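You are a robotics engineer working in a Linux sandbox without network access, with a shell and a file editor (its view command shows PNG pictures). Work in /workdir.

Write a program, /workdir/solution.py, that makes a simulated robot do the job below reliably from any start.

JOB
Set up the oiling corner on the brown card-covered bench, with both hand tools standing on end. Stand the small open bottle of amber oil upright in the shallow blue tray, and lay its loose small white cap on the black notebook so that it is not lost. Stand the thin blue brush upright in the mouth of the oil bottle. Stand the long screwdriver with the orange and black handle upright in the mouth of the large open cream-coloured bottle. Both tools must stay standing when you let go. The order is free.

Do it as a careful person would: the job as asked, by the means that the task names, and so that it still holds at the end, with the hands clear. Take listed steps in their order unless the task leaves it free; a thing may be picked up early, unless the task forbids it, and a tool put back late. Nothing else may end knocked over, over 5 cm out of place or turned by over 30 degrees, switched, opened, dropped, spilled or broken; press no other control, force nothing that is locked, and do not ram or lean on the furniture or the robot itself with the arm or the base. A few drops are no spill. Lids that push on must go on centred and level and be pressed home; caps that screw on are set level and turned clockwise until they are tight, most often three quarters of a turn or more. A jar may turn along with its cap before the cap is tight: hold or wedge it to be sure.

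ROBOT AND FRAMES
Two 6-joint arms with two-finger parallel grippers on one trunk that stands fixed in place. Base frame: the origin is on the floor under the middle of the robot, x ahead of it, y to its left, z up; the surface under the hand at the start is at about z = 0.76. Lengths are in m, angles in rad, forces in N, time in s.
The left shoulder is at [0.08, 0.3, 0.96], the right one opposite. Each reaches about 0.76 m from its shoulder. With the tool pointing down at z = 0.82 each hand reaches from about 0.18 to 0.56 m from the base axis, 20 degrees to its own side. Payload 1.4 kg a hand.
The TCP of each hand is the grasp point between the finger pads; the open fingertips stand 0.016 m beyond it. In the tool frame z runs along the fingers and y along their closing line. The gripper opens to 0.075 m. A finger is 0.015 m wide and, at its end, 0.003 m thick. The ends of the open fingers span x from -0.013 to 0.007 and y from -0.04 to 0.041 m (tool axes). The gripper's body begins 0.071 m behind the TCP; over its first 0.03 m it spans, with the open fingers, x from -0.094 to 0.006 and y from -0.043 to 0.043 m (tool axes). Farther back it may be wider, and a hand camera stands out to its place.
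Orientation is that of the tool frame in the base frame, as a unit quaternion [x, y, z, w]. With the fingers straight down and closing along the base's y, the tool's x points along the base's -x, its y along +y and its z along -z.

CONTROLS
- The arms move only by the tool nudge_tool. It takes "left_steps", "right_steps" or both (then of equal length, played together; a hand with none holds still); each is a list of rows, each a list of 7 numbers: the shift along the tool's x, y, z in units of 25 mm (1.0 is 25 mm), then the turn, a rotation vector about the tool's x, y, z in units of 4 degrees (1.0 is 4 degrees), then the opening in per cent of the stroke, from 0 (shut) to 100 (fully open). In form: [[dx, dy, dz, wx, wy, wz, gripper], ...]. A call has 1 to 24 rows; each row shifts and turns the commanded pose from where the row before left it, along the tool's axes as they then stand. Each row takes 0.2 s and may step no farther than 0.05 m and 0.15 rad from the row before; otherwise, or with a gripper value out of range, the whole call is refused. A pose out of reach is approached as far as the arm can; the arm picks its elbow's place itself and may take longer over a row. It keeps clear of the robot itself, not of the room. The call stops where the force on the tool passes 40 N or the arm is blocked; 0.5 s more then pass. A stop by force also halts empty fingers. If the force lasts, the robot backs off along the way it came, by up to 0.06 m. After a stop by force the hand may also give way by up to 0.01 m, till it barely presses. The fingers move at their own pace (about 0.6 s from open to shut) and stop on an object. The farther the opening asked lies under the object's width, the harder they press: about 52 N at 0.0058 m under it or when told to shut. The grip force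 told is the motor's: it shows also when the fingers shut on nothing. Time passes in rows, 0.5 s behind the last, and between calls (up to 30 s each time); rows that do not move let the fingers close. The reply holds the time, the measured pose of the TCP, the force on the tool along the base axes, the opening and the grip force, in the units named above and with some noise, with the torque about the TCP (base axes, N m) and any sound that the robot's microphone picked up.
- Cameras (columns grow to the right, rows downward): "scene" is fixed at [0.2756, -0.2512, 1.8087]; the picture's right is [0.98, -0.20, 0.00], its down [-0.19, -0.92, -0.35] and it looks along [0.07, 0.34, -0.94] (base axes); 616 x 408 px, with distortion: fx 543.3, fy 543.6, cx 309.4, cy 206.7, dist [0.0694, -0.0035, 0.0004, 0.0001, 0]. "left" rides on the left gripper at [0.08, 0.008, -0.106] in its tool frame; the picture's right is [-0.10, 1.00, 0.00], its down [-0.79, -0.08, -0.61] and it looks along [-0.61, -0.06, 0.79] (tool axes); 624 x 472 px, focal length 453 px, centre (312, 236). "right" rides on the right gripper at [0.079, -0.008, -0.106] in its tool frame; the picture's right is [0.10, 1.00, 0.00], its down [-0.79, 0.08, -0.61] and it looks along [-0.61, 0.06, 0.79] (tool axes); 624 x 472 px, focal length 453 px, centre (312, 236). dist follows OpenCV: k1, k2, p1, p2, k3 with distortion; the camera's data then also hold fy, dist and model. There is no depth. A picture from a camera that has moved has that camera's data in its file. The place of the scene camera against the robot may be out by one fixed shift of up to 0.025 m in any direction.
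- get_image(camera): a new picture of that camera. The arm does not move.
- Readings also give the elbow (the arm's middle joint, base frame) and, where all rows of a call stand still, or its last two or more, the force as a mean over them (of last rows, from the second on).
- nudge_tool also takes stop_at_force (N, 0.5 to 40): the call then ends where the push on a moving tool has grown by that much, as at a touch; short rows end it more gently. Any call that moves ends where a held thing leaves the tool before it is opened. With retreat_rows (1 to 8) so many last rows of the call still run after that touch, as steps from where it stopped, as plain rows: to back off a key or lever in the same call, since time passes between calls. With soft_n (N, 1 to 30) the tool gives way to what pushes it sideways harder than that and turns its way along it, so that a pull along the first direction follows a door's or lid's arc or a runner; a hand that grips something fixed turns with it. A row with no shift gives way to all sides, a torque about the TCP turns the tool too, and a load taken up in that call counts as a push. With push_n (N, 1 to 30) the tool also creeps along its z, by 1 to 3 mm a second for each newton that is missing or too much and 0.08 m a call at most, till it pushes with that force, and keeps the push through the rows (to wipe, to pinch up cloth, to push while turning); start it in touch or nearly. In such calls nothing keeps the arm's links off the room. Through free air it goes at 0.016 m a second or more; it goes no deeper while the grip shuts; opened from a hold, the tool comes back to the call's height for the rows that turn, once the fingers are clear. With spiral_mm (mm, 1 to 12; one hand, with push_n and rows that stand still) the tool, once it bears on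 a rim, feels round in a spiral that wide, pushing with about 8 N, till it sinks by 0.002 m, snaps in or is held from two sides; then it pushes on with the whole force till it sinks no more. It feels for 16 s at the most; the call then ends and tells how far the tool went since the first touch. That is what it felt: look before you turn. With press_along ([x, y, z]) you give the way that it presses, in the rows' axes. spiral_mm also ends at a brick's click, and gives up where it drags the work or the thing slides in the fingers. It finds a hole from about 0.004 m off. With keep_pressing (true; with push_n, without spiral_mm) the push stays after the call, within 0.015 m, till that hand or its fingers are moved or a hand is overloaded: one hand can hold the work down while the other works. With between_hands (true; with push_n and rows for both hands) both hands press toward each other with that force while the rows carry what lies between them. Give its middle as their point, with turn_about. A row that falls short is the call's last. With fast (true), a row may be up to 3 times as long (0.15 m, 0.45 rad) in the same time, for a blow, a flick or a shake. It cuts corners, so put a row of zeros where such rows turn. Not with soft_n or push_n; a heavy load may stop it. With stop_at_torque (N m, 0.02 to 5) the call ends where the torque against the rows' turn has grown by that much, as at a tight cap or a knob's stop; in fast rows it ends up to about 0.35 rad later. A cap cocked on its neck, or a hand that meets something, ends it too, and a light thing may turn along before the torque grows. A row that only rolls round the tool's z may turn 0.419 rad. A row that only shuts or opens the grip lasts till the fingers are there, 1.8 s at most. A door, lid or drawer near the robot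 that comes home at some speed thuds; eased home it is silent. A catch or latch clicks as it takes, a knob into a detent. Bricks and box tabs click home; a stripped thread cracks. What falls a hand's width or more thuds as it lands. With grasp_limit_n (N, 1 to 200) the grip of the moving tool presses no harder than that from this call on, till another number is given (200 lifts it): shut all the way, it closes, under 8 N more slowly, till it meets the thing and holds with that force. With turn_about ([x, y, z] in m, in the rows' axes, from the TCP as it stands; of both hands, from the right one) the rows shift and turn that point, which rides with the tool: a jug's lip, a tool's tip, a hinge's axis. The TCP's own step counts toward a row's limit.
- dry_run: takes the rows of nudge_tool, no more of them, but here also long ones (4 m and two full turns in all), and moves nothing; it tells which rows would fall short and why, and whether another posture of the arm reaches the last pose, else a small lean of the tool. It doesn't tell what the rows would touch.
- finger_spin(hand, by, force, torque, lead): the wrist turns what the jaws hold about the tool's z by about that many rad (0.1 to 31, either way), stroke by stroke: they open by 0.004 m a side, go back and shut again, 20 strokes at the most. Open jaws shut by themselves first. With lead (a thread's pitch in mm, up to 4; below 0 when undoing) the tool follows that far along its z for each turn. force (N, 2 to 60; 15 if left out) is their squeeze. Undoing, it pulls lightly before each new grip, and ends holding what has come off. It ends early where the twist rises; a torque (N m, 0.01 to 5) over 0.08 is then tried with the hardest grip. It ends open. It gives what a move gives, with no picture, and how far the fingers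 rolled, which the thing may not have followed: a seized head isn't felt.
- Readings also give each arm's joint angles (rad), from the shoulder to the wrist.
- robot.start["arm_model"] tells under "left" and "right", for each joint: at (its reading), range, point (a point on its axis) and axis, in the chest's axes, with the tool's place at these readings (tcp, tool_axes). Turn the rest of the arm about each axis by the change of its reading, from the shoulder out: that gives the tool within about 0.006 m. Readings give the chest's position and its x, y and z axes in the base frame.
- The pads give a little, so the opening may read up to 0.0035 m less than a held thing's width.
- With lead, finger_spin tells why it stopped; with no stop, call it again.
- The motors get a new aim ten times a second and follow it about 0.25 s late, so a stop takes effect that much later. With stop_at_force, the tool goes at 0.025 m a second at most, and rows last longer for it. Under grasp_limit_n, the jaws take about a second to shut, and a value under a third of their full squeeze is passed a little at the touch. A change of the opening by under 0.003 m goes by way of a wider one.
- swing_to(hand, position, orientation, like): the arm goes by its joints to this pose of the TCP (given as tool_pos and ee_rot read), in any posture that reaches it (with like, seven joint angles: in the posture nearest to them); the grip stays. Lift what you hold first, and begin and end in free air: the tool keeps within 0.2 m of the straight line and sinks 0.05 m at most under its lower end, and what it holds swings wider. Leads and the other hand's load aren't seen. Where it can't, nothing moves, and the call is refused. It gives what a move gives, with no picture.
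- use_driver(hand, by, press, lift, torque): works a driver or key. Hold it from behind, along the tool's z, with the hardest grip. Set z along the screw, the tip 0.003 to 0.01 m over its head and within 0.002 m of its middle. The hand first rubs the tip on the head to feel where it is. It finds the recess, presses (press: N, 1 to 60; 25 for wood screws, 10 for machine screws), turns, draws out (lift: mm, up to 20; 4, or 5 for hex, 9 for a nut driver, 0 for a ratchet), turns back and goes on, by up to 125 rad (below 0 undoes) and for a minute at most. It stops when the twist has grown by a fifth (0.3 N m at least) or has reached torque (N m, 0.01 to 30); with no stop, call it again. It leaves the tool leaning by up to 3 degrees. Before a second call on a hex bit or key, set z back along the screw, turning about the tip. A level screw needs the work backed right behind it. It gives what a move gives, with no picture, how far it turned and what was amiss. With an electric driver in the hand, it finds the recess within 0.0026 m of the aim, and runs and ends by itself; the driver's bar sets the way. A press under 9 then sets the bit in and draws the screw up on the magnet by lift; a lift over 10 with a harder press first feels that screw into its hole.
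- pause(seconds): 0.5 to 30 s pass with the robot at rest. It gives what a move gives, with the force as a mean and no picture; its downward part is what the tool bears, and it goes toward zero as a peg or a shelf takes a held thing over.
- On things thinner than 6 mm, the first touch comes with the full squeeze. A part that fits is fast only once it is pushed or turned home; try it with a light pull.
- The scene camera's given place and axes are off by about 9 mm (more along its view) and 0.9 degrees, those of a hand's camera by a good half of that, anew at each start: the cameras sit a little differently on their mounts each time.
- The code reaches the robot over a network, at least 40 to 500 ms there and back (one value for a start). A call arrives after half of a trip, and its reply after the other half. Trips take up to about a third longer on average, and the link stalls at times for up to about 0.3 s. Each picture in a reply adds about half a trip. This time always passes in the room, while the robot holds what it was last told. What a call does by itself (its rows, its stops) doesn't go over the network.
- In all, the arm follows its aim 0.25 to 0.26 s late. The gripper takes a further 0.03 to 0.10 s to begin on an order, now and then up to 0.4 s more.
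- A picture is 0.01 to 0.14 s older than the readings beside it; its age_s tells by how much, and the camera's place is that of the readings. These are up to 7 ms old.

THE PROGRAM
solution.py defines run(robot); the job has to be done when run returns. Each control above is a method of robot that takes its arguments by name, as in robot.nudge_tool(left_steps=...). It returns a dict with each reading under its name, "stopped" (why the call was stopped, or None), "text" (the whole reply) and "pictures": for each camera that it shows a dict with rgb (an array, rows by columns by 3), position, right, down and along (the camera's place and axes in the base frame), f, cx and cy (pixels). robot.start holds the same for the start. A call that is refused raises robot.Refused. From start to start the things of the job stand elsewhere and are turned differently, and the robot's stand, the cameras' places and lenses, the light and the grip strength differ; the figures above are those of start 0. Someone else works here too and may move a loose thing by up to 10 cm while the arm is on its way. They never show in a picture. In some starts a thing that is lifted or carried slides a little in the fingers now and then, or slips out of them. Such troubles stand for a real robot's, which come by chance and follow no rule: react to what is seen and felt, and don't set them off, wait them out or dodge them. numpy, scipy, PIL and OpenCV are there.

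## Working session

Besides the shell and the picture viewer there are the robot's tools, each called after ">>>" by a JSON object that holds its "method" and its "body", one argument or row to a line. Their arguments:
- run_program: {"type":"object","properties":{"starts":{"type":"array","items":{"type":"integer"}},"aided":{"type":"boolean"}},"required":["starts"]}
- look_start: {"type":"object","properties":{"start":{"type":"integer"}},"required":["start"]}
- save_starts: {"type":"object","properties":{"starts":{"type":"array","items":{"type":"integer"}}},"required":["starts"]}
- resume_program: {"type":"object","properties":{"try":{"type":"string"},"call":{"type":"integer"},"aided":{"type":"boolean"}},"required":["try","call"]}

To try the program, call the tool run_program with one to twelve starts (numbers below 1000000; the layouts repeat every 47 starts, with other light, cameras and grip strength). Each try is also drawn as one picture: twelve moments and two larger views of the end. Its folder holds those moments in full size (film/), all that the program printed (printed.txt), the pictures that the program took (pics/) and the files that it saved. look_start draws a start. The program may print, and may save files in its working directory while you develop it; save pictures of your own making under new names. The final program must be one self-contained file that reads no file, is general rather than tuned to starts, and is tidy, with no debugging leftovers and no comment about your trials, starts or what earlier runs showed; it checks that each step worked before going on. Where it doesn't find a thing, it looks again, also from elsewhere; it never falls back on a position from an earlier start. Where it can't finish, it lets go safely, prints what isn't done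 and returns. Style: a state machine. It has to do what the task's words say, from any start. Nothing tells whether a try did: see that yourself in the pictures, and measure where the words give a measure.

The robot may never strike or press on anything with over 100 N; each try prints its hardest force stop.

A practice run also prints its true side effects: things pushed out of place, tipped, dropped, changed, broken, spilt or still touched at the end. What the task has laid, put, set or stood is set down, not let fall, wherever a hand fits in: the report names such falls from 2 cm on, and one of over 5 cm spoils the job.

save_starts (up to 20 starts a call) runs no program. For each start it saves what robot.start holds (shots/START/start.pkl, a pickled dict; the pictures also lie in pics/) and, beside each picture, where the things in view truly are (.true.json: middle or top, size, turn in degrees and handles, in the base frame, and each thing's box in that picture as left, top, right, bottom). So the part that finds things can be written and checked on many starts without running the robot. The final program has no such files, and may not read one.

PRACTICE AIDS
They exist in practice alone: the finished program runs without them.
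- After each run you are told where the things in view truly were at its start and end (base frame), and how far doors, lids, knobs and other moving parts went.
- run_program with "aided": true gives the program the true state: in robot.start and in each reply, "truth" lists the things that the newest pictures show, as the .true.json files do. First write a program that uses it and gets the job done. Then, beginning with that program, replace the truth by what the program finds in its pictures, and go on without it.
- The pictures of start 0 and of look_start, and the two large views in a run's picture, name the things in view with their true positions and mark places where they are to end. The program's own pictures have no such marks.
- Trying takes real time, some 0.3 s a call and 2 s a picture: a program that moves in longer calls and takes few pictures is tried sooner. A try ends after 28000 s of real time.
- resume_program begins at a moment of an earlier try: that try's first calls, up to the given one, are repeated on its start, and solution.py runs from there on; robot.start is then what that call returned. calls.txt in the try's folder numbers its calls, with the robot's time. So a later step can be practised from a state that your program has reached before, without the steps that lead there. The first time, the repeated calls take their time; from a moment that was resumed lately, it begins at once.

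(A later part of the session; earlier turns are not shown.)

```bash
cd /workdir; wc -l src/*.py; cat tools/build.sh; ls
```

```text
  141 src/a_geometry.py
  120 src/b_shapes.py
  185 src/c_vision.py
  421 src/d_world.py
  301 src/e_planning.py
  101 src/f_motion.py
  380 src/g_job.py
 1649 total
#!/bin/bash
# build.sh [final]
cd /workdir; cat src/*.py > solution.py; [ "$1" = final ] || cat tools/tail.py >> solution.py; python -c "import ast;ast.parse(open('solution.py').read())" && wc -l solution.py
__pycache__
pics
runs
shots
solution.py
src
src_018
src_021
start0
tools
viz
```

```bash
cd /workdir; cat src/g_job.py
```

```text
# ------------------------------------------------------------------ the job

STEPS = {"cap": "laying the white cap on the notebook", "oil": "standing the oil bottle in the tray",
         "brush": "standing the brush in the oil bottle", "screwdriver": "standing the screwdriver in the cream bottle"}
FROM_ABOVE, FROM_ASIDE = np.radians([40, 80]), np.radians([22, 55])
# A tool stands in its bottle up to the first lean; beyond the second the screwdriver is straightened.
STANDING, ASKEW = np.radians([23, 7])
MOST_RESEATS, MOST_FAILURES, MOST_ROUNDS = 4, 6, 45


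def parked(hand):
    return backward(hand, Pose([0.24, 0.52 * SIDE[hand], 1.04], spin(2, 0.9 * SIDE[hand]) @ spin(1, 2.75)))


class Job:
    """The state machine. Each state is a method that returns the next one, and raises Trouble if its step failed."""

    def __init__(self, robot):
        self.robot, self.world = robot, World(robot.start)
        self.arms = Arms(robot, self.world)
        self.done, self.given_up, self.in_sight, self.doubted = set(), set(), set(), set()
        self.failures, self.prepared, self.placed = (collections.Counter() for _ in range(3))
        self.name = self.move = self.bench = self.glue_home = self.way_out = None
        self.rounds, self.setbacks, self.rechecked, self.views = 0, 0, False, []

    def run(self):
        state = self.clear_the_view
        while state:
            try:
                state = state()
            except Trouble as trouble:
                print(f"{state.__name__}: {trouble}")
                self.failures[self.name] += 1
                self.rounds, self.setbacks = self.rounds + 1, self.setbacks + 1
                if self.move:
                    self.world.mishaps.append((self.move.hand, self.world.tcp(self.move.hand)))
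                state = self.recover if self.rounds < MOST_ROUNDS + 8 else None
        for name, step in STEPS.items():
            if name not in self.done:
                print("Not done:", step)

    # ---- looking and going

    def look(self, camera, missing=()):
        return self.world.observe(camera, self.robot.get_image(camera=camera)["pictures"][camera], missing)

    def look_over(self):
        self.in_sight = self.look("scene", [name for name in KINDS if name not in self.world.kinds]).measured

    def points_of(self, name):
        """Points that should be in a picture of a thing."""
        kind = self.world.kinds[name]
        ends = np.array([kind.points.min(0), kind.points.max(0)]) - kind.middle
        return self.world[name].to_world(kind.middle + ends * ([1, 0, 0] if name in TOOLS else [0.5, 0, 1]))

    def look_at(self, hands, points, elevations, names, reserved=NO_BALLS, missing=()):
        """Take a picture of some points from a viewpoint unlike those in self.views; returns the things seen."""
        options = [view for hand in hands
                   for view in Planner(self.world, hand, reserved).viewpoints(points, elevations, self.views, names)]
        for _, hand, q, way in sorted(options, key=lambda view: -view[0]):
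            route = Planner(self.world, hand).free_route(q, hand_balls(STROKE))
            if route is not None:
                self.arms.grip(hand, STROKE)
                self.arms.travel(hand, route)
                self.views.append((q, way))
                return self.look(hand, missing).measured
        return set()

    def inspect(self, name):
        """Whether a hand's camera finds a thing about where it is expected; a standing tool is measured twice."""
        self.views, standing, sightings = [], self.world.free(name), 0
        for _ in range(4):
            names = [name, GOALS[name].support] if standing else [name]
            sightings += name in self.look_at(SIDE, self.points_of(name), FROM_ASIDE if standing else FROM_ABOVE, names)
            if sightings > standing:
                break
        return sightings > 0

    def search_for(self, name):
        """Look for a thing all over the bench, and for a tool also in its bottle."""
        self.world.forget(name)
        self.park()
        if name in self.look("scene", [name]).measured:
            return True
        if name in TOOLS and GOALS[name].support in self.world.kinds:
            self.world.stand(name, GOALS[name].placed(self.world)[0])
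            if self.inspect(name):
                return True
            self.world.forget(name)
        for x, y in ((0.35, -0.1), (0.52, -0.2), (0.35, 0.15), (0.5, 0.0), (0.62, -0.25), (0.32, -0.28)):
            self.views = []
            if name in self.look_at(SIDE, np.array([[x, y, BENCH + 0.05]]), FROM_ABOVE, [], missing=[name]):
                return True
        return False

    def park(self, hands=SIDE):
        """Bring empty hands out of the way, one after the other."""
        for hand in list(hands) * 2:
            if norm(self.world.q[hand] - parked(hand)) > 0.1:
                route = Planner(self.world, hand).free_route(parked(hand), self.world.tool_balls(hand))
                if route is not None:
                    self.arms.travel(hand, route)
        if any(norm(self.world.q[hand] - parked(hand)) > 0.1 for hand in hands):
            raise Trouble("no clear way to the side")

    def lean(self, name):
        return np.arccos(np.clip(-self.world[name].r[2, 0], -1, 1))

    def in_place(self, name):
        world, support = self.world, GOALS[name].support
        if name not in world.kinds or support not in world.kinds:
            return False
        if name not in TOOLS:
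            return world.inside(support, world[name].p[None], 0.02)[0]
        point, height = (BRUSH_END + 0.015, OIL_MOUTH) if name == "brush" else (0.0, GLUE_MOUTH)
        off = world[support].to_local(world[name].to_world(np.array([[point, 0, 0]])))[0] - UP * height
        return norm(off[:2]) < 0.013 and abs(off[2]) < 0.012 and self.lean(name) < STANDING

    def check_surroundings(self):
        """Make sure that the thing to be taken is still there, and that none of its neighbours has been moved."""
        world, name = self.world, self.move.name
        scene, close = self.look("scene"), self.look(self.move.hand)
        if name not in scene.there | close.there:
            raise Trouble(f"the {KINDS[name].label} is not where it was")
        for near in (scene.gone | close.gone) & set(JOB_THINGS) - scene.there - close.there - self.doubted:
            if norm(world[near].p - world[name].p) < 0.25:
                self.doubted.add(near)
                raise Trouble(f"the {KINDS[near].label} seems to have been moved")

    def check_hold(self):
        move = self.move
        if not -0.0075 < self.world.width[move.hand] - move.hold.width < 0.005:
            raise Trouble(f"the fingers don't hold the {KINDS[move.name].label}")

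    def end_pose(self, height):
        """The TCP's pose with the held thing at some height over its end."""
        move = self.move
        return move.goal.placed(self.world)[move.end].shifted(UP * height) @ self.world.held[move.hand][1].inverse()

    def watch(self):
        """Measure the held thing against its goal with the other hand's camera, from two sides."""
        world, move = self.world, self.move
        end = move.goal.placed(world)[move.end]
        points = np.vstack([self.points_of(move.name).mean(0), self.points_of(move.name)[1], end.p])
        if move.name in TOOLS and move.goal.on_end:
            points[2, 2] = self.points_of(move.goal.support)[1, 2]
            points[1, 2] = max(points[1:, 2])
        sweep = [world.arm_balls(move.hand, world.joints_for(move.hand, tcp), hand_balls(move.hold.opening)) for tcp in (
            self.end_pose(0.0), self.end_pose(0.05), self.end_pose(0.0).shifted(-APPROACH * self.end_pose(0.0).r[:, 2]))]
        reserved, names = np.vstack([np.column_stack(balls) for balls in sweep]), [move.name, move.goal.support]
        self.views = self.views[-1:]
        sightings = [self.look("scene").there] + [self.look(other(move.hand)).measured for _ in self.views]
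        needed = 2 if move.goal.on_end else int(move.goal.support == "tray")
        for _ in range(4):
            goal_seen = move.goal.support is None or any(move.goal.support in seen for seen in sightings)
            if goal_seen and sum(move.name in seen for seen in sightings[1:]) >= needed:
                break
            sightings.append(self.look_at([other(move.hand)], points, FROM_ASIDE, names, reserved))
        self.check_hold()
        for name in names[not move.goal.on_end:]:
            if name and not any(name in seen for seen in sightings):
                raise Trouble(f"the {KINDS[name].label} is not to be seen at the goal")

    # ---- states

    def clear_the_view(self):
        for hand in SIDE:
            self.world.view(hand, self.robot.start["pictures"][hand])
            raised = self.world.q[hand] - [0, 0.38, 0, 0, 0, 0]
            self.arms.travel(hand, np.linspace(self.world.q[hand], raised, 10))
            self.arms.travel(hand, np.linspace(raised, parked(hand), 30))
        return self.survey

    def survey(self):
        """Find the things, then look at them with both hands, which shows the errors of the arms and cameras."""
        for _ in range(2):
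            self.look_over()
        for name in JOB_THINGS:
            if name not in self.world.kinds:
                self.search_for(name)
        known = [name for name in JOB_THINGS if name in self.world.kinds]
        sights = [name for name in ("tray", "glue", "brush", "oil", "screwdriver") if name in known]
        for hand in SIDE:
            self.park()
            self.views = []
            for k, name in enumerate(2 * sights):
                if k < len(sights) or self.world.unsure(hand):
                    self.look_at([hand], self.points_of(name), FROM_ABOVE, [name])
        if self.bench is None:
            corners = [self.world[name].to_world(KINDS[name].points)[:, :2] for name in known]
            self.bench = cv2.convexHull(np.vstack(corners + [[[0.4, 0.0]]]).astype(np.float32))
        if any(map(self.world.unsure, SIDE)):
            raise Trouble("a hand's camera does not find the things")
        return self.choose

    def choose(self):
        """Pick the next step. Steps that keep failing wait for the others; at the end all are checked once more."""
        self.move, self.rounds = None, self.rounds + 1
        self.park()
        self.look_over()
        self.done = {name for name in self.done if self.in_place(name)}
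        if self.done | self.given_up == set(STEPS) and not self.rechecked:
            self.done, self.given_up, self.rechecked = self.done & {self.name}, set(), True
        left = [name for name in STEPS if name not in self.done | self.given_up]
        if not left or self.rounds > MOST_ROUNDS:
            return None
        self.name = "oil" if "oil" in left and "cap" not in left else min(left, key=lambda name: self.failures[name] // 3)
        return self.find

    def find(self):
        """Make sure of where the thing and its goal are, and see whether it is there already."""
        if self.failures[self.name] >= MOST_FAILURES:
            self.given_up.add(self.name)
        for name in (GOALS[self.name].support, self.name):
            seen = name in self.in_sight and not self.world.free(name)
            if not (seen or name in self.world.kinds and self.inspect(name) or self.search_for(name)):
                raise Trouble(f"the {KINDS[name].label} is nowhere to be seen")
        askew = self.name == "screwdriver" and self.lean(self.name) > ASKEW and self.failures[self.name] < MOST_RESEATS
        if self.in_place(self.name) and not askew:
            self.done.add(self.name)
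        return self.choose if self.name in self.done | self.given_up else self.plan

    def plan(self):
        world = self.world
        self.park()
        if "glue" in world.kinds and (self.glue_home is None or norm(world["glue"].p - self.glue_home.p) > 0.048):
            self.glue_home = world["glue"]
        self.move = best_move(world, self.name, RESEAT if self.in_place(self.name) else GOALS[self.name])
        merit = self.move.merit if self.move else -np.inf
        if merit < EASY and self.prepared[self.name] < 2 + (not self.move):
            self.move = preparing_move(world, self.name, merit + 0.25, self.bench, self.glue_home) or self.move
        if not self.move:
            raise Trouble(f"there is no room for {STEPS[self.name]}")
        return self.reach

    def reach(self):
        """Bring the open fingers round the thing, looking on the way whether it is still there."""
        world, arms, move = self.world, self.arms, self.move
        planner = Planner(world, move.hand)
        route, planned = planner.route_to_take(move), planner.grip_pose(move)
        if route is None:
            raise Trouble("no clear way to the " + KINDS[move.name].label)
        arms.grip(move.hand, move.hold.opening)
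        arms.travel(move.hand, route)
        self.check_surroundings()
        for share, tolerance in ((1.0, 0.003), (0.4, 0.003), (0.15, 0.0017)):
            tcp = planner.grip_pose(move)
            if norm(planned.step_to(tcp) * [1, 1, 1, 0.1, 0.1, 0.1]) > 0.015 or planner.ease(
                    tcp[None], move.away, move.hold.opening, planner.obstacles())[0] < -0.15:
                raise Trouble(f"things have moved about the {KINDS[move.name].label}")
            arms.settle(move.hand, tcp.shifted(move.away * share), tolerance)
            self.way_out = move.hand, tcp.shifted(move.away)
            if share == 0.4 and move.name in self.look(move.hand).gone and move.name not in self.doubted:
                self.doubted.add(move.name)
                raise Trouble(f"the {KINDS[move.name].label} seems to have been moved")
        press = 0.0015 if move.name == "brush" and not world.free("brush") else 0.0
        if arms.settle(move.hand, tcp.shifted(-UP * press), 0.002 + press, 2) > 0.008:
            raise Trouble("something is in the fingers' way")
        return self.grasp

    def grasp(self):
        world, arms, move = self.world, self.arms, self.move
        planner = Planner(world, move.hand)
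        planned, lift = planner.grip_pose(move), planner.lift(move.name, move.goal)
        arms.grip(move.hand, 0, move.hold.squeeze)
        self.check_hold()
        grip = (planned.inverse() @ world[move.name]).shifted(world.tcp(move.hand).to_local(planned.p[None])[0] * [1, 0, 1])
        world.take(move.hand, move.name, grip)
        self.way_out = move.hand, world.tcp(move.hand).shifted(lift)
        arms.settle(*self.way_out, 0.004, 2)
        self.way_out = None
        self.check_hold()
        self.look(move.hand)
        return self.carry

    def carry(self):
        """Bring the held thing over the pose of its goal that suits the grip best."""
        world, move = self.world, self.move
        planner, grip = Planner(world, move.hand), world.held[move.hand][1]
        merits = planner.merits(move.name, move.hold, grip, move.goal, world.tcp(move.hand))
        for end in np.argsort(-merits)[[0, 1, 3, 6, 10, 15]] if len(merits) > 15 else np.argsort(-merits):
            self.move = move._replace(end=end)
            route = planner.carrying_route(self.move, grip, world[move.name]) if merits[end] > -np.inf else None
            if route is not None:
                self.arms.travel(move.hand, route)
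                self.check_hold()
                self.look(move.hand)
                self.views = []
                return self.align
        raise Trouble(f"no clear way for the {KINDS[move.name].label}")

    def align(self):
        """Correct the held thing's pose over its goal until what is seen agrees with it."""
        world, move = self.world, self.move
        planner = Planner(world, move.hand)
        for _ in range(3):
            before = move.goal.placed(world)[move.end]
            self.watch()
            moved = norm(move.goal.placed(world)[move.end].p - before.p) > 0.012
            if moved or planner.ease_of_placing(move.name, move.hold, self.end_pose(0.0)[None], move.goal)[0] < -0.1:
                self.rounds += 1
                if self.rounds > MOST_ROUNDS:
                    break
                self.park([other(move.hand)])
                return self.carry
            miss = self.arms.miss(move.hand, self.end_pose(move.goal.drop))
            self.arms.settle(move.hand, self.end_pose(move.goal.drop), 0.0015)
            if miss < 0.01 or not move.goal.on_end:
                return self.lower
        raise Trouble(f"the {KINDS[move.name].label} does not come to rest over its goal")

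    def lower(self):
        """Lower in short stretches. The screwdriver's collar is centred by sight just above the rim."""
        arms, move = self.arms, self.move
        self.way_out = move.hand, self.world.tcp(move.hand)
        for height in np.linspace(move.goal.drop, 0.009, 2 + int(move.goal.drop / 0.025))[1:]:
            if arms.settle(move.hand, self.end_pose(height), 0.002, 3) > 0.008:
                raise Trouble(f"the {KINDS[move.name].label} has met something")
        if move.name == "screwdriver" and move.goal.on_end:
            self.watch()
            arms.settle(move.hand, self.end_pose(0.005), 0.0008, 8)
        tips_low = move.name in TOOLS and not move.goal.on_end
        arms.settle(move.hand, self.end_pose(0.002 * tips_low), 0.0015, 3 if move.goal.on_end else 2)
        self.check_hold()
        return self.let_go

    def let_go(self):
        world, move = self.world, self.move
        tcp, pose = world.tcp(move.hand), move.goal.placed(world)[move.end]
        self.way_out = move.hand, tcp.shifted(Planner(world, move.hand).way_back(move.name, move.hold, tcp[None], move.goal)[1][0])
        if not move.goal.on_end and self.arms.strain(move.hand) > 0.016:
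            self.arms.relax(move.hand)
        self.arms.grip(move.hand, move.hold.opening)
        del world.held[move.hand]
        if move.goal.on_end:
            world.stand(move.name, pose.shifted(-UP * BRUSH_DROP * (move.name == "brush")))
        else:
            world.place(move.name, pose, 0.3)
        self.arms.glide(*self.way_out)
        self.way_out, self.setbacks = None, 0
        if move.goal.support is None:
            self.prepared[self.name] += 1
        else:
            self.failures[self.name] += self.placed[self.name] > 0
            self.placed[self.name] += 1
        return self.choose

    def recover(self):
        """Back out of where the hand is. A thing that is still held goes on to its goal once more, or is put aside."""
        world, move = self.world, self.move
        way_out, self.way_out = self.way_out, None
        holding = move is not None and move.hand in world.held
        if holding and world.width[move.hand] < move.hold.width / 2:
            del world.held[move.hand]
            world.forget(move.name)
            holding = False
        if holding and move.goal is RESEAT:
            return self.let_go
        if move and not holding:
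            self.arms.grip(move.hand, move.hold.opening)
        if way_out:
            self.arms.glide(*way_out)
        if not holding and (self.setbacks == 3 or self.bench is None):
            self.move = None
            self.park()
            world.unlearn()
            return self.survey
        if not holding:
            return self.choose
        self.park([other(move.hand)])
        self.look("scene")
        if move.goal.support is None or self.failures[self.name] % 2 == 0:
            poses = spare_places(world, move.name, self.bench)
            self.move = move._replace(goal=Goal(None, poses, 0.035, 3 * norm(poses.p - world[move.name].p)))
        return self.carry


def run(robot):
    Job(robot).run()
```

```bash
cd /workdir; cat src/a_geometry.py src/b_shapes.py
```

```text
import collections
import copy

import cv2
import numpy as np
from scipy.spatial.transform import Rotation

UP = np.array([0.0, 0.0, 1.0])
BENCH = 0.761


# ---------------------------------------------------------------- geometry

def spin(axis, angle):
    """Rotation matrices about a coordinate axis."""
    angle = np.asarray(angle, float)
    i, j = (axis + 1) % 3, (axis + 2) % 3
    m = np.zeros(angle.shape + (3, 3))
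    m[..., axis, axis] = 1
    m[..., i, i] = m[..., j, j] = np.cos(angle)
    m[..., j, i] = np.sin(angle)
    m[..., i, j] = -np.sin(angle)
    return m


def norm(v):
    return np.sqrt(np.sum(np.square(v), axis=-1))


def unit(v):
    return v / np.maximum(norm(v), 1e-12)[..., None]


class Pose:
    """A position and a rotation matrix, or arrays of them."""

    def __init__(self, p=(0.0, 0.0, 0.0), r=np.eye(3)):
        self.p, self.r = np.asarray(p, float), np.asarray(r, float)

    def __matmul__(self, other):
        return Pose(self.p + (self.r @ other.p[..., None])[..., 0], self.r @ other.r)

    def __getitem__(self, index):
        return Pose(self.p[index], self.r[index])

    def inverse(self):
        back = np.swapaxes(self.r, -1, -2)
        return Pose(-(back @ self.p[..., None])[..., 0], back)

    def to_world(self, points):
        return points @ np.swapaxes(self.r, -1, -2) + self.p[..., None, :]

    def to_local(self, points):
        return (points - self.p[..., None, :]) @ self.r

    def shifted(self, shift):
        return Pose(self.p + shift, self.r)

    def moved(self, step):
        """Shifted by step[:3] and turned about its origin by step[3:], in base axes."""
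        return Pose(self.p + step[:3], Rotation.from_rotvec(step[3:]).as_matrix() @ self.r)

    def step_to(self, other):
        return np.r_[other.p - self.p, Rotation.from_matrix(other.r @ self.r.T).as_rotvec()]


# -------------------------------------------------------------- kinematics

SIDE = {"left": 1.0, "right": -1.0}
UPPER_ARM, FOREARM, FOREARM_BEND, WRIST, HAND, CRANK = 0.264, 0.2523, 0.2402, 0.0735, 0.1667, 0.044
JOINT_LOW = np.array([-1.6, -0.5, FOREARM_BEND + 0.38, -1.535, -1.42, -2.059])
JOINT_HIGH = np.array([1.6, 2.059, 3.054, 1.535, 1.42, 2.059])
STROKE = 0.075
PINCH = np.array([-0.001, 0, 0.008])


def arm_foot(hand):
    return np.array([0.06, 0.3 * SIDE[hand], 0.96])


def forward(hand, q):
    """The TCP's pose and the arm's shoulder, elbow and wrist frames at joint angles q."""
    yaw = spin(2, q[..., 0])
    shoulder = arm_foot(hand) + 0.02 * yaw[..., 0]
    elbow = shoulder + UPPER_ARM * (yaw @ spin(1, q[..., 1]))[..., 2]
    wrist = elbow + FOREARM * (yaw @ spin(1, q[..., 1] + q[..., 2] - FOREARM_BEND))[..., 2]
    pitch = yaw @ spin(1, q[..., 1:4].sum(-1))
    r = pitch @ spin(0, q[..., 4]) @ spin(2, q[..., 5])
    tcp = wrist + WRIST * pitch[..., 2] + HAND * r[..., 2] + CRANK * r[..., 0]
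    return Pose(tcp, r), shoulder, elbow, Pose(wrist, pitch)


def backward(hand, tcp):
    """Joint angles for TCP poses; those out of reach come out beyond the joint limits."""
    d = tcp.p - HAND * tcp.r[..., 2] - CRANK * tcp.r[..., 0] - arm_foot(hand)
    yaw = np.arctan2(d[..., 1], d[..., 0])
    m = spin(2, -yaw) @ tcp.r
    pitch = np.arctan2(m[..., 0, 2], m[..., 2, 2]) % (2 * np.pi)
    out = np.hypot(d[..., 0], d[..., 1]) - 0.02 - WRIST * np.sin(pitch)
    high = d[..., 2] - WRIST * np.cos(pitch)
    cosine = (out ** 2 + high ** 2 - UPPER_ARM ** 2 - FOREARM ** 2) / (2 * UPPER_ARM * FOREARM)
    bend = np.arccos(np.clip(cosine, -1, 1))
    lean = np.arctan2(out, high) - np.arctan2(FOREARM * np.sin(bend), UPPER_ARM + FOREARM * np.cos(bend))
    return np.stack([yaw, lean, bend + FOREARM_BEND, pitch - lean - bend - FOREARM_BEND,
                     np.arcsin(np.clip(-m[..., 1, 2], -1, 1)), np.arctan2(m[..., 1, 0], m[..., 1, 1])], -1)


def joint_room(q):
    """About how far the joints are from their limits, and from bringing the wrist over the arm's foot."""
    out = (0.02 + UPPER_ARM * np.sin(q[..., 1]) + FOREARM * np.sin(q[..., 1] + q[..., 2] - FOREARM_BEND)
           + WRIST * np.sin(q[..., 1:4].sum(-1)))
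    return np.minimum(np.minimum(q - JOINT_LOW, JOINT_HIGH - q).min(-1), 4 * (out - 0.13))


# Balls that cover a finger (x, z, radius, how far the middle lies outside the gap) and the gripper's body.
FINGER_BALLS = np.array([[0.002, 0.010, 0.004, 0.001], [0.002, -0.003, 0.005, 0.002], [-0.011, -0.001, 0.004, 0.002],
                         [0.000, -0.018, 0.007, 0.003], [-0.022, -0.014, 0.005, 0.003], [-0.002, -0.034, 0.009, 0.006],
                         [-0.036, -0.028, 0.007, 0.005], [-0.007, -0.054, 0.014, 0.011], [-0.032, -0.052, 0.014, 0.010],
                         [-0.056, -0.050, 0.012, 0.010], [-0.083, -0.066, 0.014, 0.012]])
BODY_BALLS = np.array([[x, y, -0.084, 0.017] for x in (-0.008, -0.044, -0.08) for y in (-0.028, 0, 0.028)]
                      + [[-0.044, 0, z, 0.033] for z in (-0.115, -0.145, -0.175)]
                      + [[x, 0, -0.121, 0.008] for x in (0.0, 0.02, 0.04, 0.06)] + [[0.088, 0, -0.121, 0.016]])
TIP_BALLS, ALL_FINGER_BALLS = 6, 2 * len(FINGER_BALLS)
NO_BALLS = np.zeros((0, 4))


def hand_balls(width):
    """Rows of x, y, z, radius in the tool frame; the first TIP_BALLS are the finger ends."""
    fingers = [[x, side * (width / 2 + out), z, radius] for x, z, radius, out in FINGER_BALLS for side in (-1, 1)]
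    return np.vstack([fingers, BODY_BALLS])


def arm_balls(hand, q, tool_balls):
    """Middles and radii of the balls that cover the tool and the arm."""
    tcp, shoulder, elbow, wrist = forward(hand, q)
    joint = wrist.to_world(np.array([[-0.065, 0, WRIST], [-0.04, 0, WRIST / 2], [0, 0, 0]]))
    links = [elbow + (wrist.p - elbow) * t for t in (0, 0.25, 0.5, 0.75)]
    links += [shoulder + (elbow - shoulder) * t for t in (0.4, 0.7)]
    middles = np.concatenate([tcp.to_world(tool_balls[:, :3]), joint, np.stack(links, -2)], -2)
    return middles, np.r_[tool_balls[:, 3], 0.04, 0.04, 0.045, 0.055, 0.05, 0.045, 0.04, 0.045, 0.045]


# ------------------------------------------------------------------ things

def rounded(length, width, corner, z):
    """Points round a level rectangle with rounded corners."""
    angle = (np.arange(4)[:, None] + np.linspace(0, 1, 9)).ravel() * np.pi / 2
    middles = np.repeat([[1, 1], [-1, 1], [-1, -1], [1, -1]], 9, 0) * [length / 2 - corner, width / 2 - corner]
    return np.c_[middles + corner * np.c_[np.cos(angle), np.sin(angle)], np.full(36, z)]


def discs(*rings):
    """Points round an upright body, given as (z, diameter) pairs."""
    return np.vstack([rounded(diameter, diameter, diameter / 2, z) for z, diameter in rings])


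def rod(*rings):
    """Points round a body along x, given as (x, diameter) pairs."""
    return discs(*rings)[:, [2, 0, 1]]


def slab(*sections):
    """Corners of a body, given as (z, x from, x to, y from, y to) sections."""
    return np.array([[x, y, z] for z, x0, x1, y0, y1 in sections for x in (x0, x1) for y in (y0, y1)])


class Kind:
    """How a thing looks and how much room it takes, in its own frame.

    outlines: (points, tone, samples, grain). The points' convex hull shows as a patch of that tone, with details
        as fine as grain. Tone "all ..." has no edge there, "other" is any edge, "line" a thin bright line,
        "hole" an opening that looks dark from above.
    sure: the score from which a match counts.    rough: how far the outlines may be from the real ones.
    period: the turn after which it looks the same, 0 if it is round.
    hollow: how far from the origin the first outline's tone may lie.
    blocks: (length, width, corner, top) of upright prisms.    balls: rows of x, y, z, radius.
    rest: the origin's height above what it lies on.    front: outlines count only above this z.
    """

    def __init__(self, label, outlines, sure, rough=0.0004, period=0.0, hollow=0.0, blocks=(), balls=NO_BALLS,
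                 rest=0.0, front=-1.0):
        self.label, self.outlines, self.sure, self.rough = label, outlines, sure, rough
        self.period, self.hollow, self.rest, self.front = period, hollow, rest, front
        self.blocks, self.balls = blocks, np.array(balls)
        self.points = np.vstack([outline[0] for outline in outlines])
        self.middle = (self.points.min(0) + self.points.max(0)) / 2
        self.radius = norm(self.points[:, :2]).max()
        self.grain = min(outline[3] for outline in outlines)


TRAY_FLOOR, NOTEBOOK_TOP, OIL_MOUTH, GLUE_MOUTH = 0.004, 0.013, 0.097, 0.171
BRUSH_END, BRUSH_TIP, DRIVER_TIP = -0.043, 0.068, 0.103

KINDS = {
    "tray": Kind("blue tray", [
        (np.vstack([rounded(0.11, 0.075, 0.0088, z) for z in (0.0145, 0.013)] + [rounded(0.104, 0.068, 0.004, 0)]),
         "slate", 60, 0.004)],
        0.6, period=np.pi, hollow=0.03, blocks=[(0.11, 0.075, 0.008, 0.016)]),
    "basket": Kind("basket", [(rounded(0.36, 0.28, 0.045, 0.104), "red", 48, 0.009)],
                   0.45, 0.004, np.pi, 0.14, [(0.36, 0.28, 0.04, 0.107)]),
    "notebook": Kind("notebook", [
        (np.vstack([rounded(0.153, 0.21, 0.002, z) for z in (0, 0.013)]), "black", 56, 0.007),
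        (rounded(0.115, 0.17, 0.002, 0.013), "all black", 16, 0.007)],
        0.6, 0.0015, np.pi, 0.02, [(0.155, 0.21, 0.002, NOTEBOOK_TOP)]),
    "glue": Kind("cream bottle", [
        (rounded(0.031, 0.024, 0.009, GLUE_MOUTH), "hole", 32, 0.002),
        (np.vstack([rounded(0.088, 0.07, 0.02, z) for z in (0.006, 0.128)] + [discs((0.152, 0.036))]),
         "other", 40, 0.003),
        (rounded(0.07, 0.055, 0.02, 0.138), "all cream", 20, 0.003)],
        0.65, period=np.pi,
        blocks=[(0.088, 0.07, 0.02, 0.138), (0.062, 0.054, 0.025, 0.148), (0.039, 0.039, 0.0195, GLUE_MOUTH)],
        balls=[[x, 0, z, 0.041] for x in (-0.009, 0.009) for z in (0.036, 0.07, 0.105)] + [[0, 0, 0.15, 0.022]]),
    "oil": Kind("oil bottle", [
        (discs((0.05, 0.038)), "all amber", 20, 0.002),
        (discs((0.083, 0.025)), "line", 32, 0.002),
        (discs((0, 0.046), (0.004, 0.052), (0.062, 0.052), (0.082, 0.028)), "amber", 36, 0.003)],
        0.4, hollow=0.015, blocks=[(0.052, 0.052, 0.026, 0.07), (0.028, 0.028, 0.014, OIL_MOUTH)],
        balls=[[0, 0, 0.024, 0.029], [0, 0, 0.05, 0.029], [0, 0, 0.082, 0.016]]),
    "cap": Kind("white cap", [
        (discs((0.014, 0.027), (0.012, 0.028), (0, 0.028)), "white", 28, 0.0025),
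        (discs((0.014, 0.027)), "white", 18, 0.0025),
        (discs((0.014, 0.014)), "all white", 10, 0.0025)],
        0.58, blocks=[(0.028, 0.028, 0.014, 0.014)], balls=[[0, 0, 0.007, 0.014]]),
    "screwdriver": Kind("screwdriver", [
        (rod((-0.016, 0.014), (-0.006, 0.014)), "all orange", 12, 0.003),
        (rod((-0.097, 0.016), (-0.093, 0.018)), "all orange", 8, 0.003),
        (rod((-0.075, 0.016), (-0.035, 0.014)), "all black", 12, 0.003),
        (rod((-0.1015, 0.014), (-0.099, 0.023), (-0.094, 0.029), (-0.085, 0.0325), (-0.06, 0.0325), (-0.008, 0.0255),
             (-0.003, 0.023), (0, 0.017)), "handle", 60, 0.003),
        (rod((0.004, 0.0055), (DRIVER_TIP, 0.0055)), "other", 32, 0.0025)],
        0.58, 0.001, period=2 * np.pi, hollow=0.014, rest=0.015,
        balls=[[x, 0, 0, 0.017] for x in np.linspace(-0.086, -0.012, 6)]
        + [[x, 0, 0, 0.005] for x in np.linspace(0.012, 0.098, 8)]),
    "brush": Kind("blue brush", [
        (rod((BRUSH_END, 0.009), (0.043, 0.009)), "blue", 64, 0.0025),
        (rod((0.047, 0.006), (BRUSH_TIP, 0.005)), "other", 16, 0.002),
        (rod((0.049, 0.001), (0.062, 0.001)), "all grey", 8, 0.002)],
        0.55, period=2 * np.pi, rest=0.0045, balls=[[x, 0, 0, 0.0055] for x in np.linspace(-0.039, 0.064, 10)]),
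    "tape": Kind("tape roll", [
        (discs((0.044, 0.086)), "cream", 24, 0.004), (discs((0.044, 0.056)), "hole", 24, 0.004),
        (discs((0.044, 0.072)), "all cream", 12, 0.004)],
        0.55, 0.001, hollow=0.036, blocks=[(0.086, 0.086, 0.043, 0.044)]),
    "shoe": Kind("shoe", [
        (rounded(0.235, 0.1, 0.05, 0.025), "black", 48, 0.01),
        (rounded(0.18, 0.05, 0.025, 0.04), "all black", 16, 0.01)],
        0.55, 0.008, np.pi, 0.02, [(0.24, 0.105, 0.05, 0.07)]),
}
BRUSH_END_ONLY = Kind("blue brush", [(rod((BRUSH_END, 0.009), (BRUSH_END + 0.03, 0.009)), "blue", 32, 0.0025)],
                      0.5, 0.0008, balls=KINDS["brush"].balls)
FINGER_END = [(0.016, -0.004, 0.0072, 0.0, 0.0028), (-0.012, -0.0296, 0.0072, 0.0007, 0.0079)]
FINGERS = Kind("open fingers", [((slab(*FINGER_END) + [0, STROKE / 2, 0]) * [1, side, 1], "darker", 60, 0.001)
                                for side in (-1, 1)], 0.8, 0.0002, front=-0.006)


def gripper_hulls(width):
    """Convex bodies, in the tool frame, that hide part of the hand's own picture."""
    finger = slab((0.018, -0.006, 0.009, -0.001, 0.004), (-0.012, -0.033, 0.009, -0.001, 0.01),
                  (-0.065, -0.09, 0.009, 0.002, 0.03))
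    return [(finger + [0, width / 2, 0]) * [1, side, 1] for side in (-1, 1)] + [
        slab((-0.066, -0.09, 0.009, -0.05, 0.05), (-0.08, -0.09, 0.009, -0.05, 0.05))]
```

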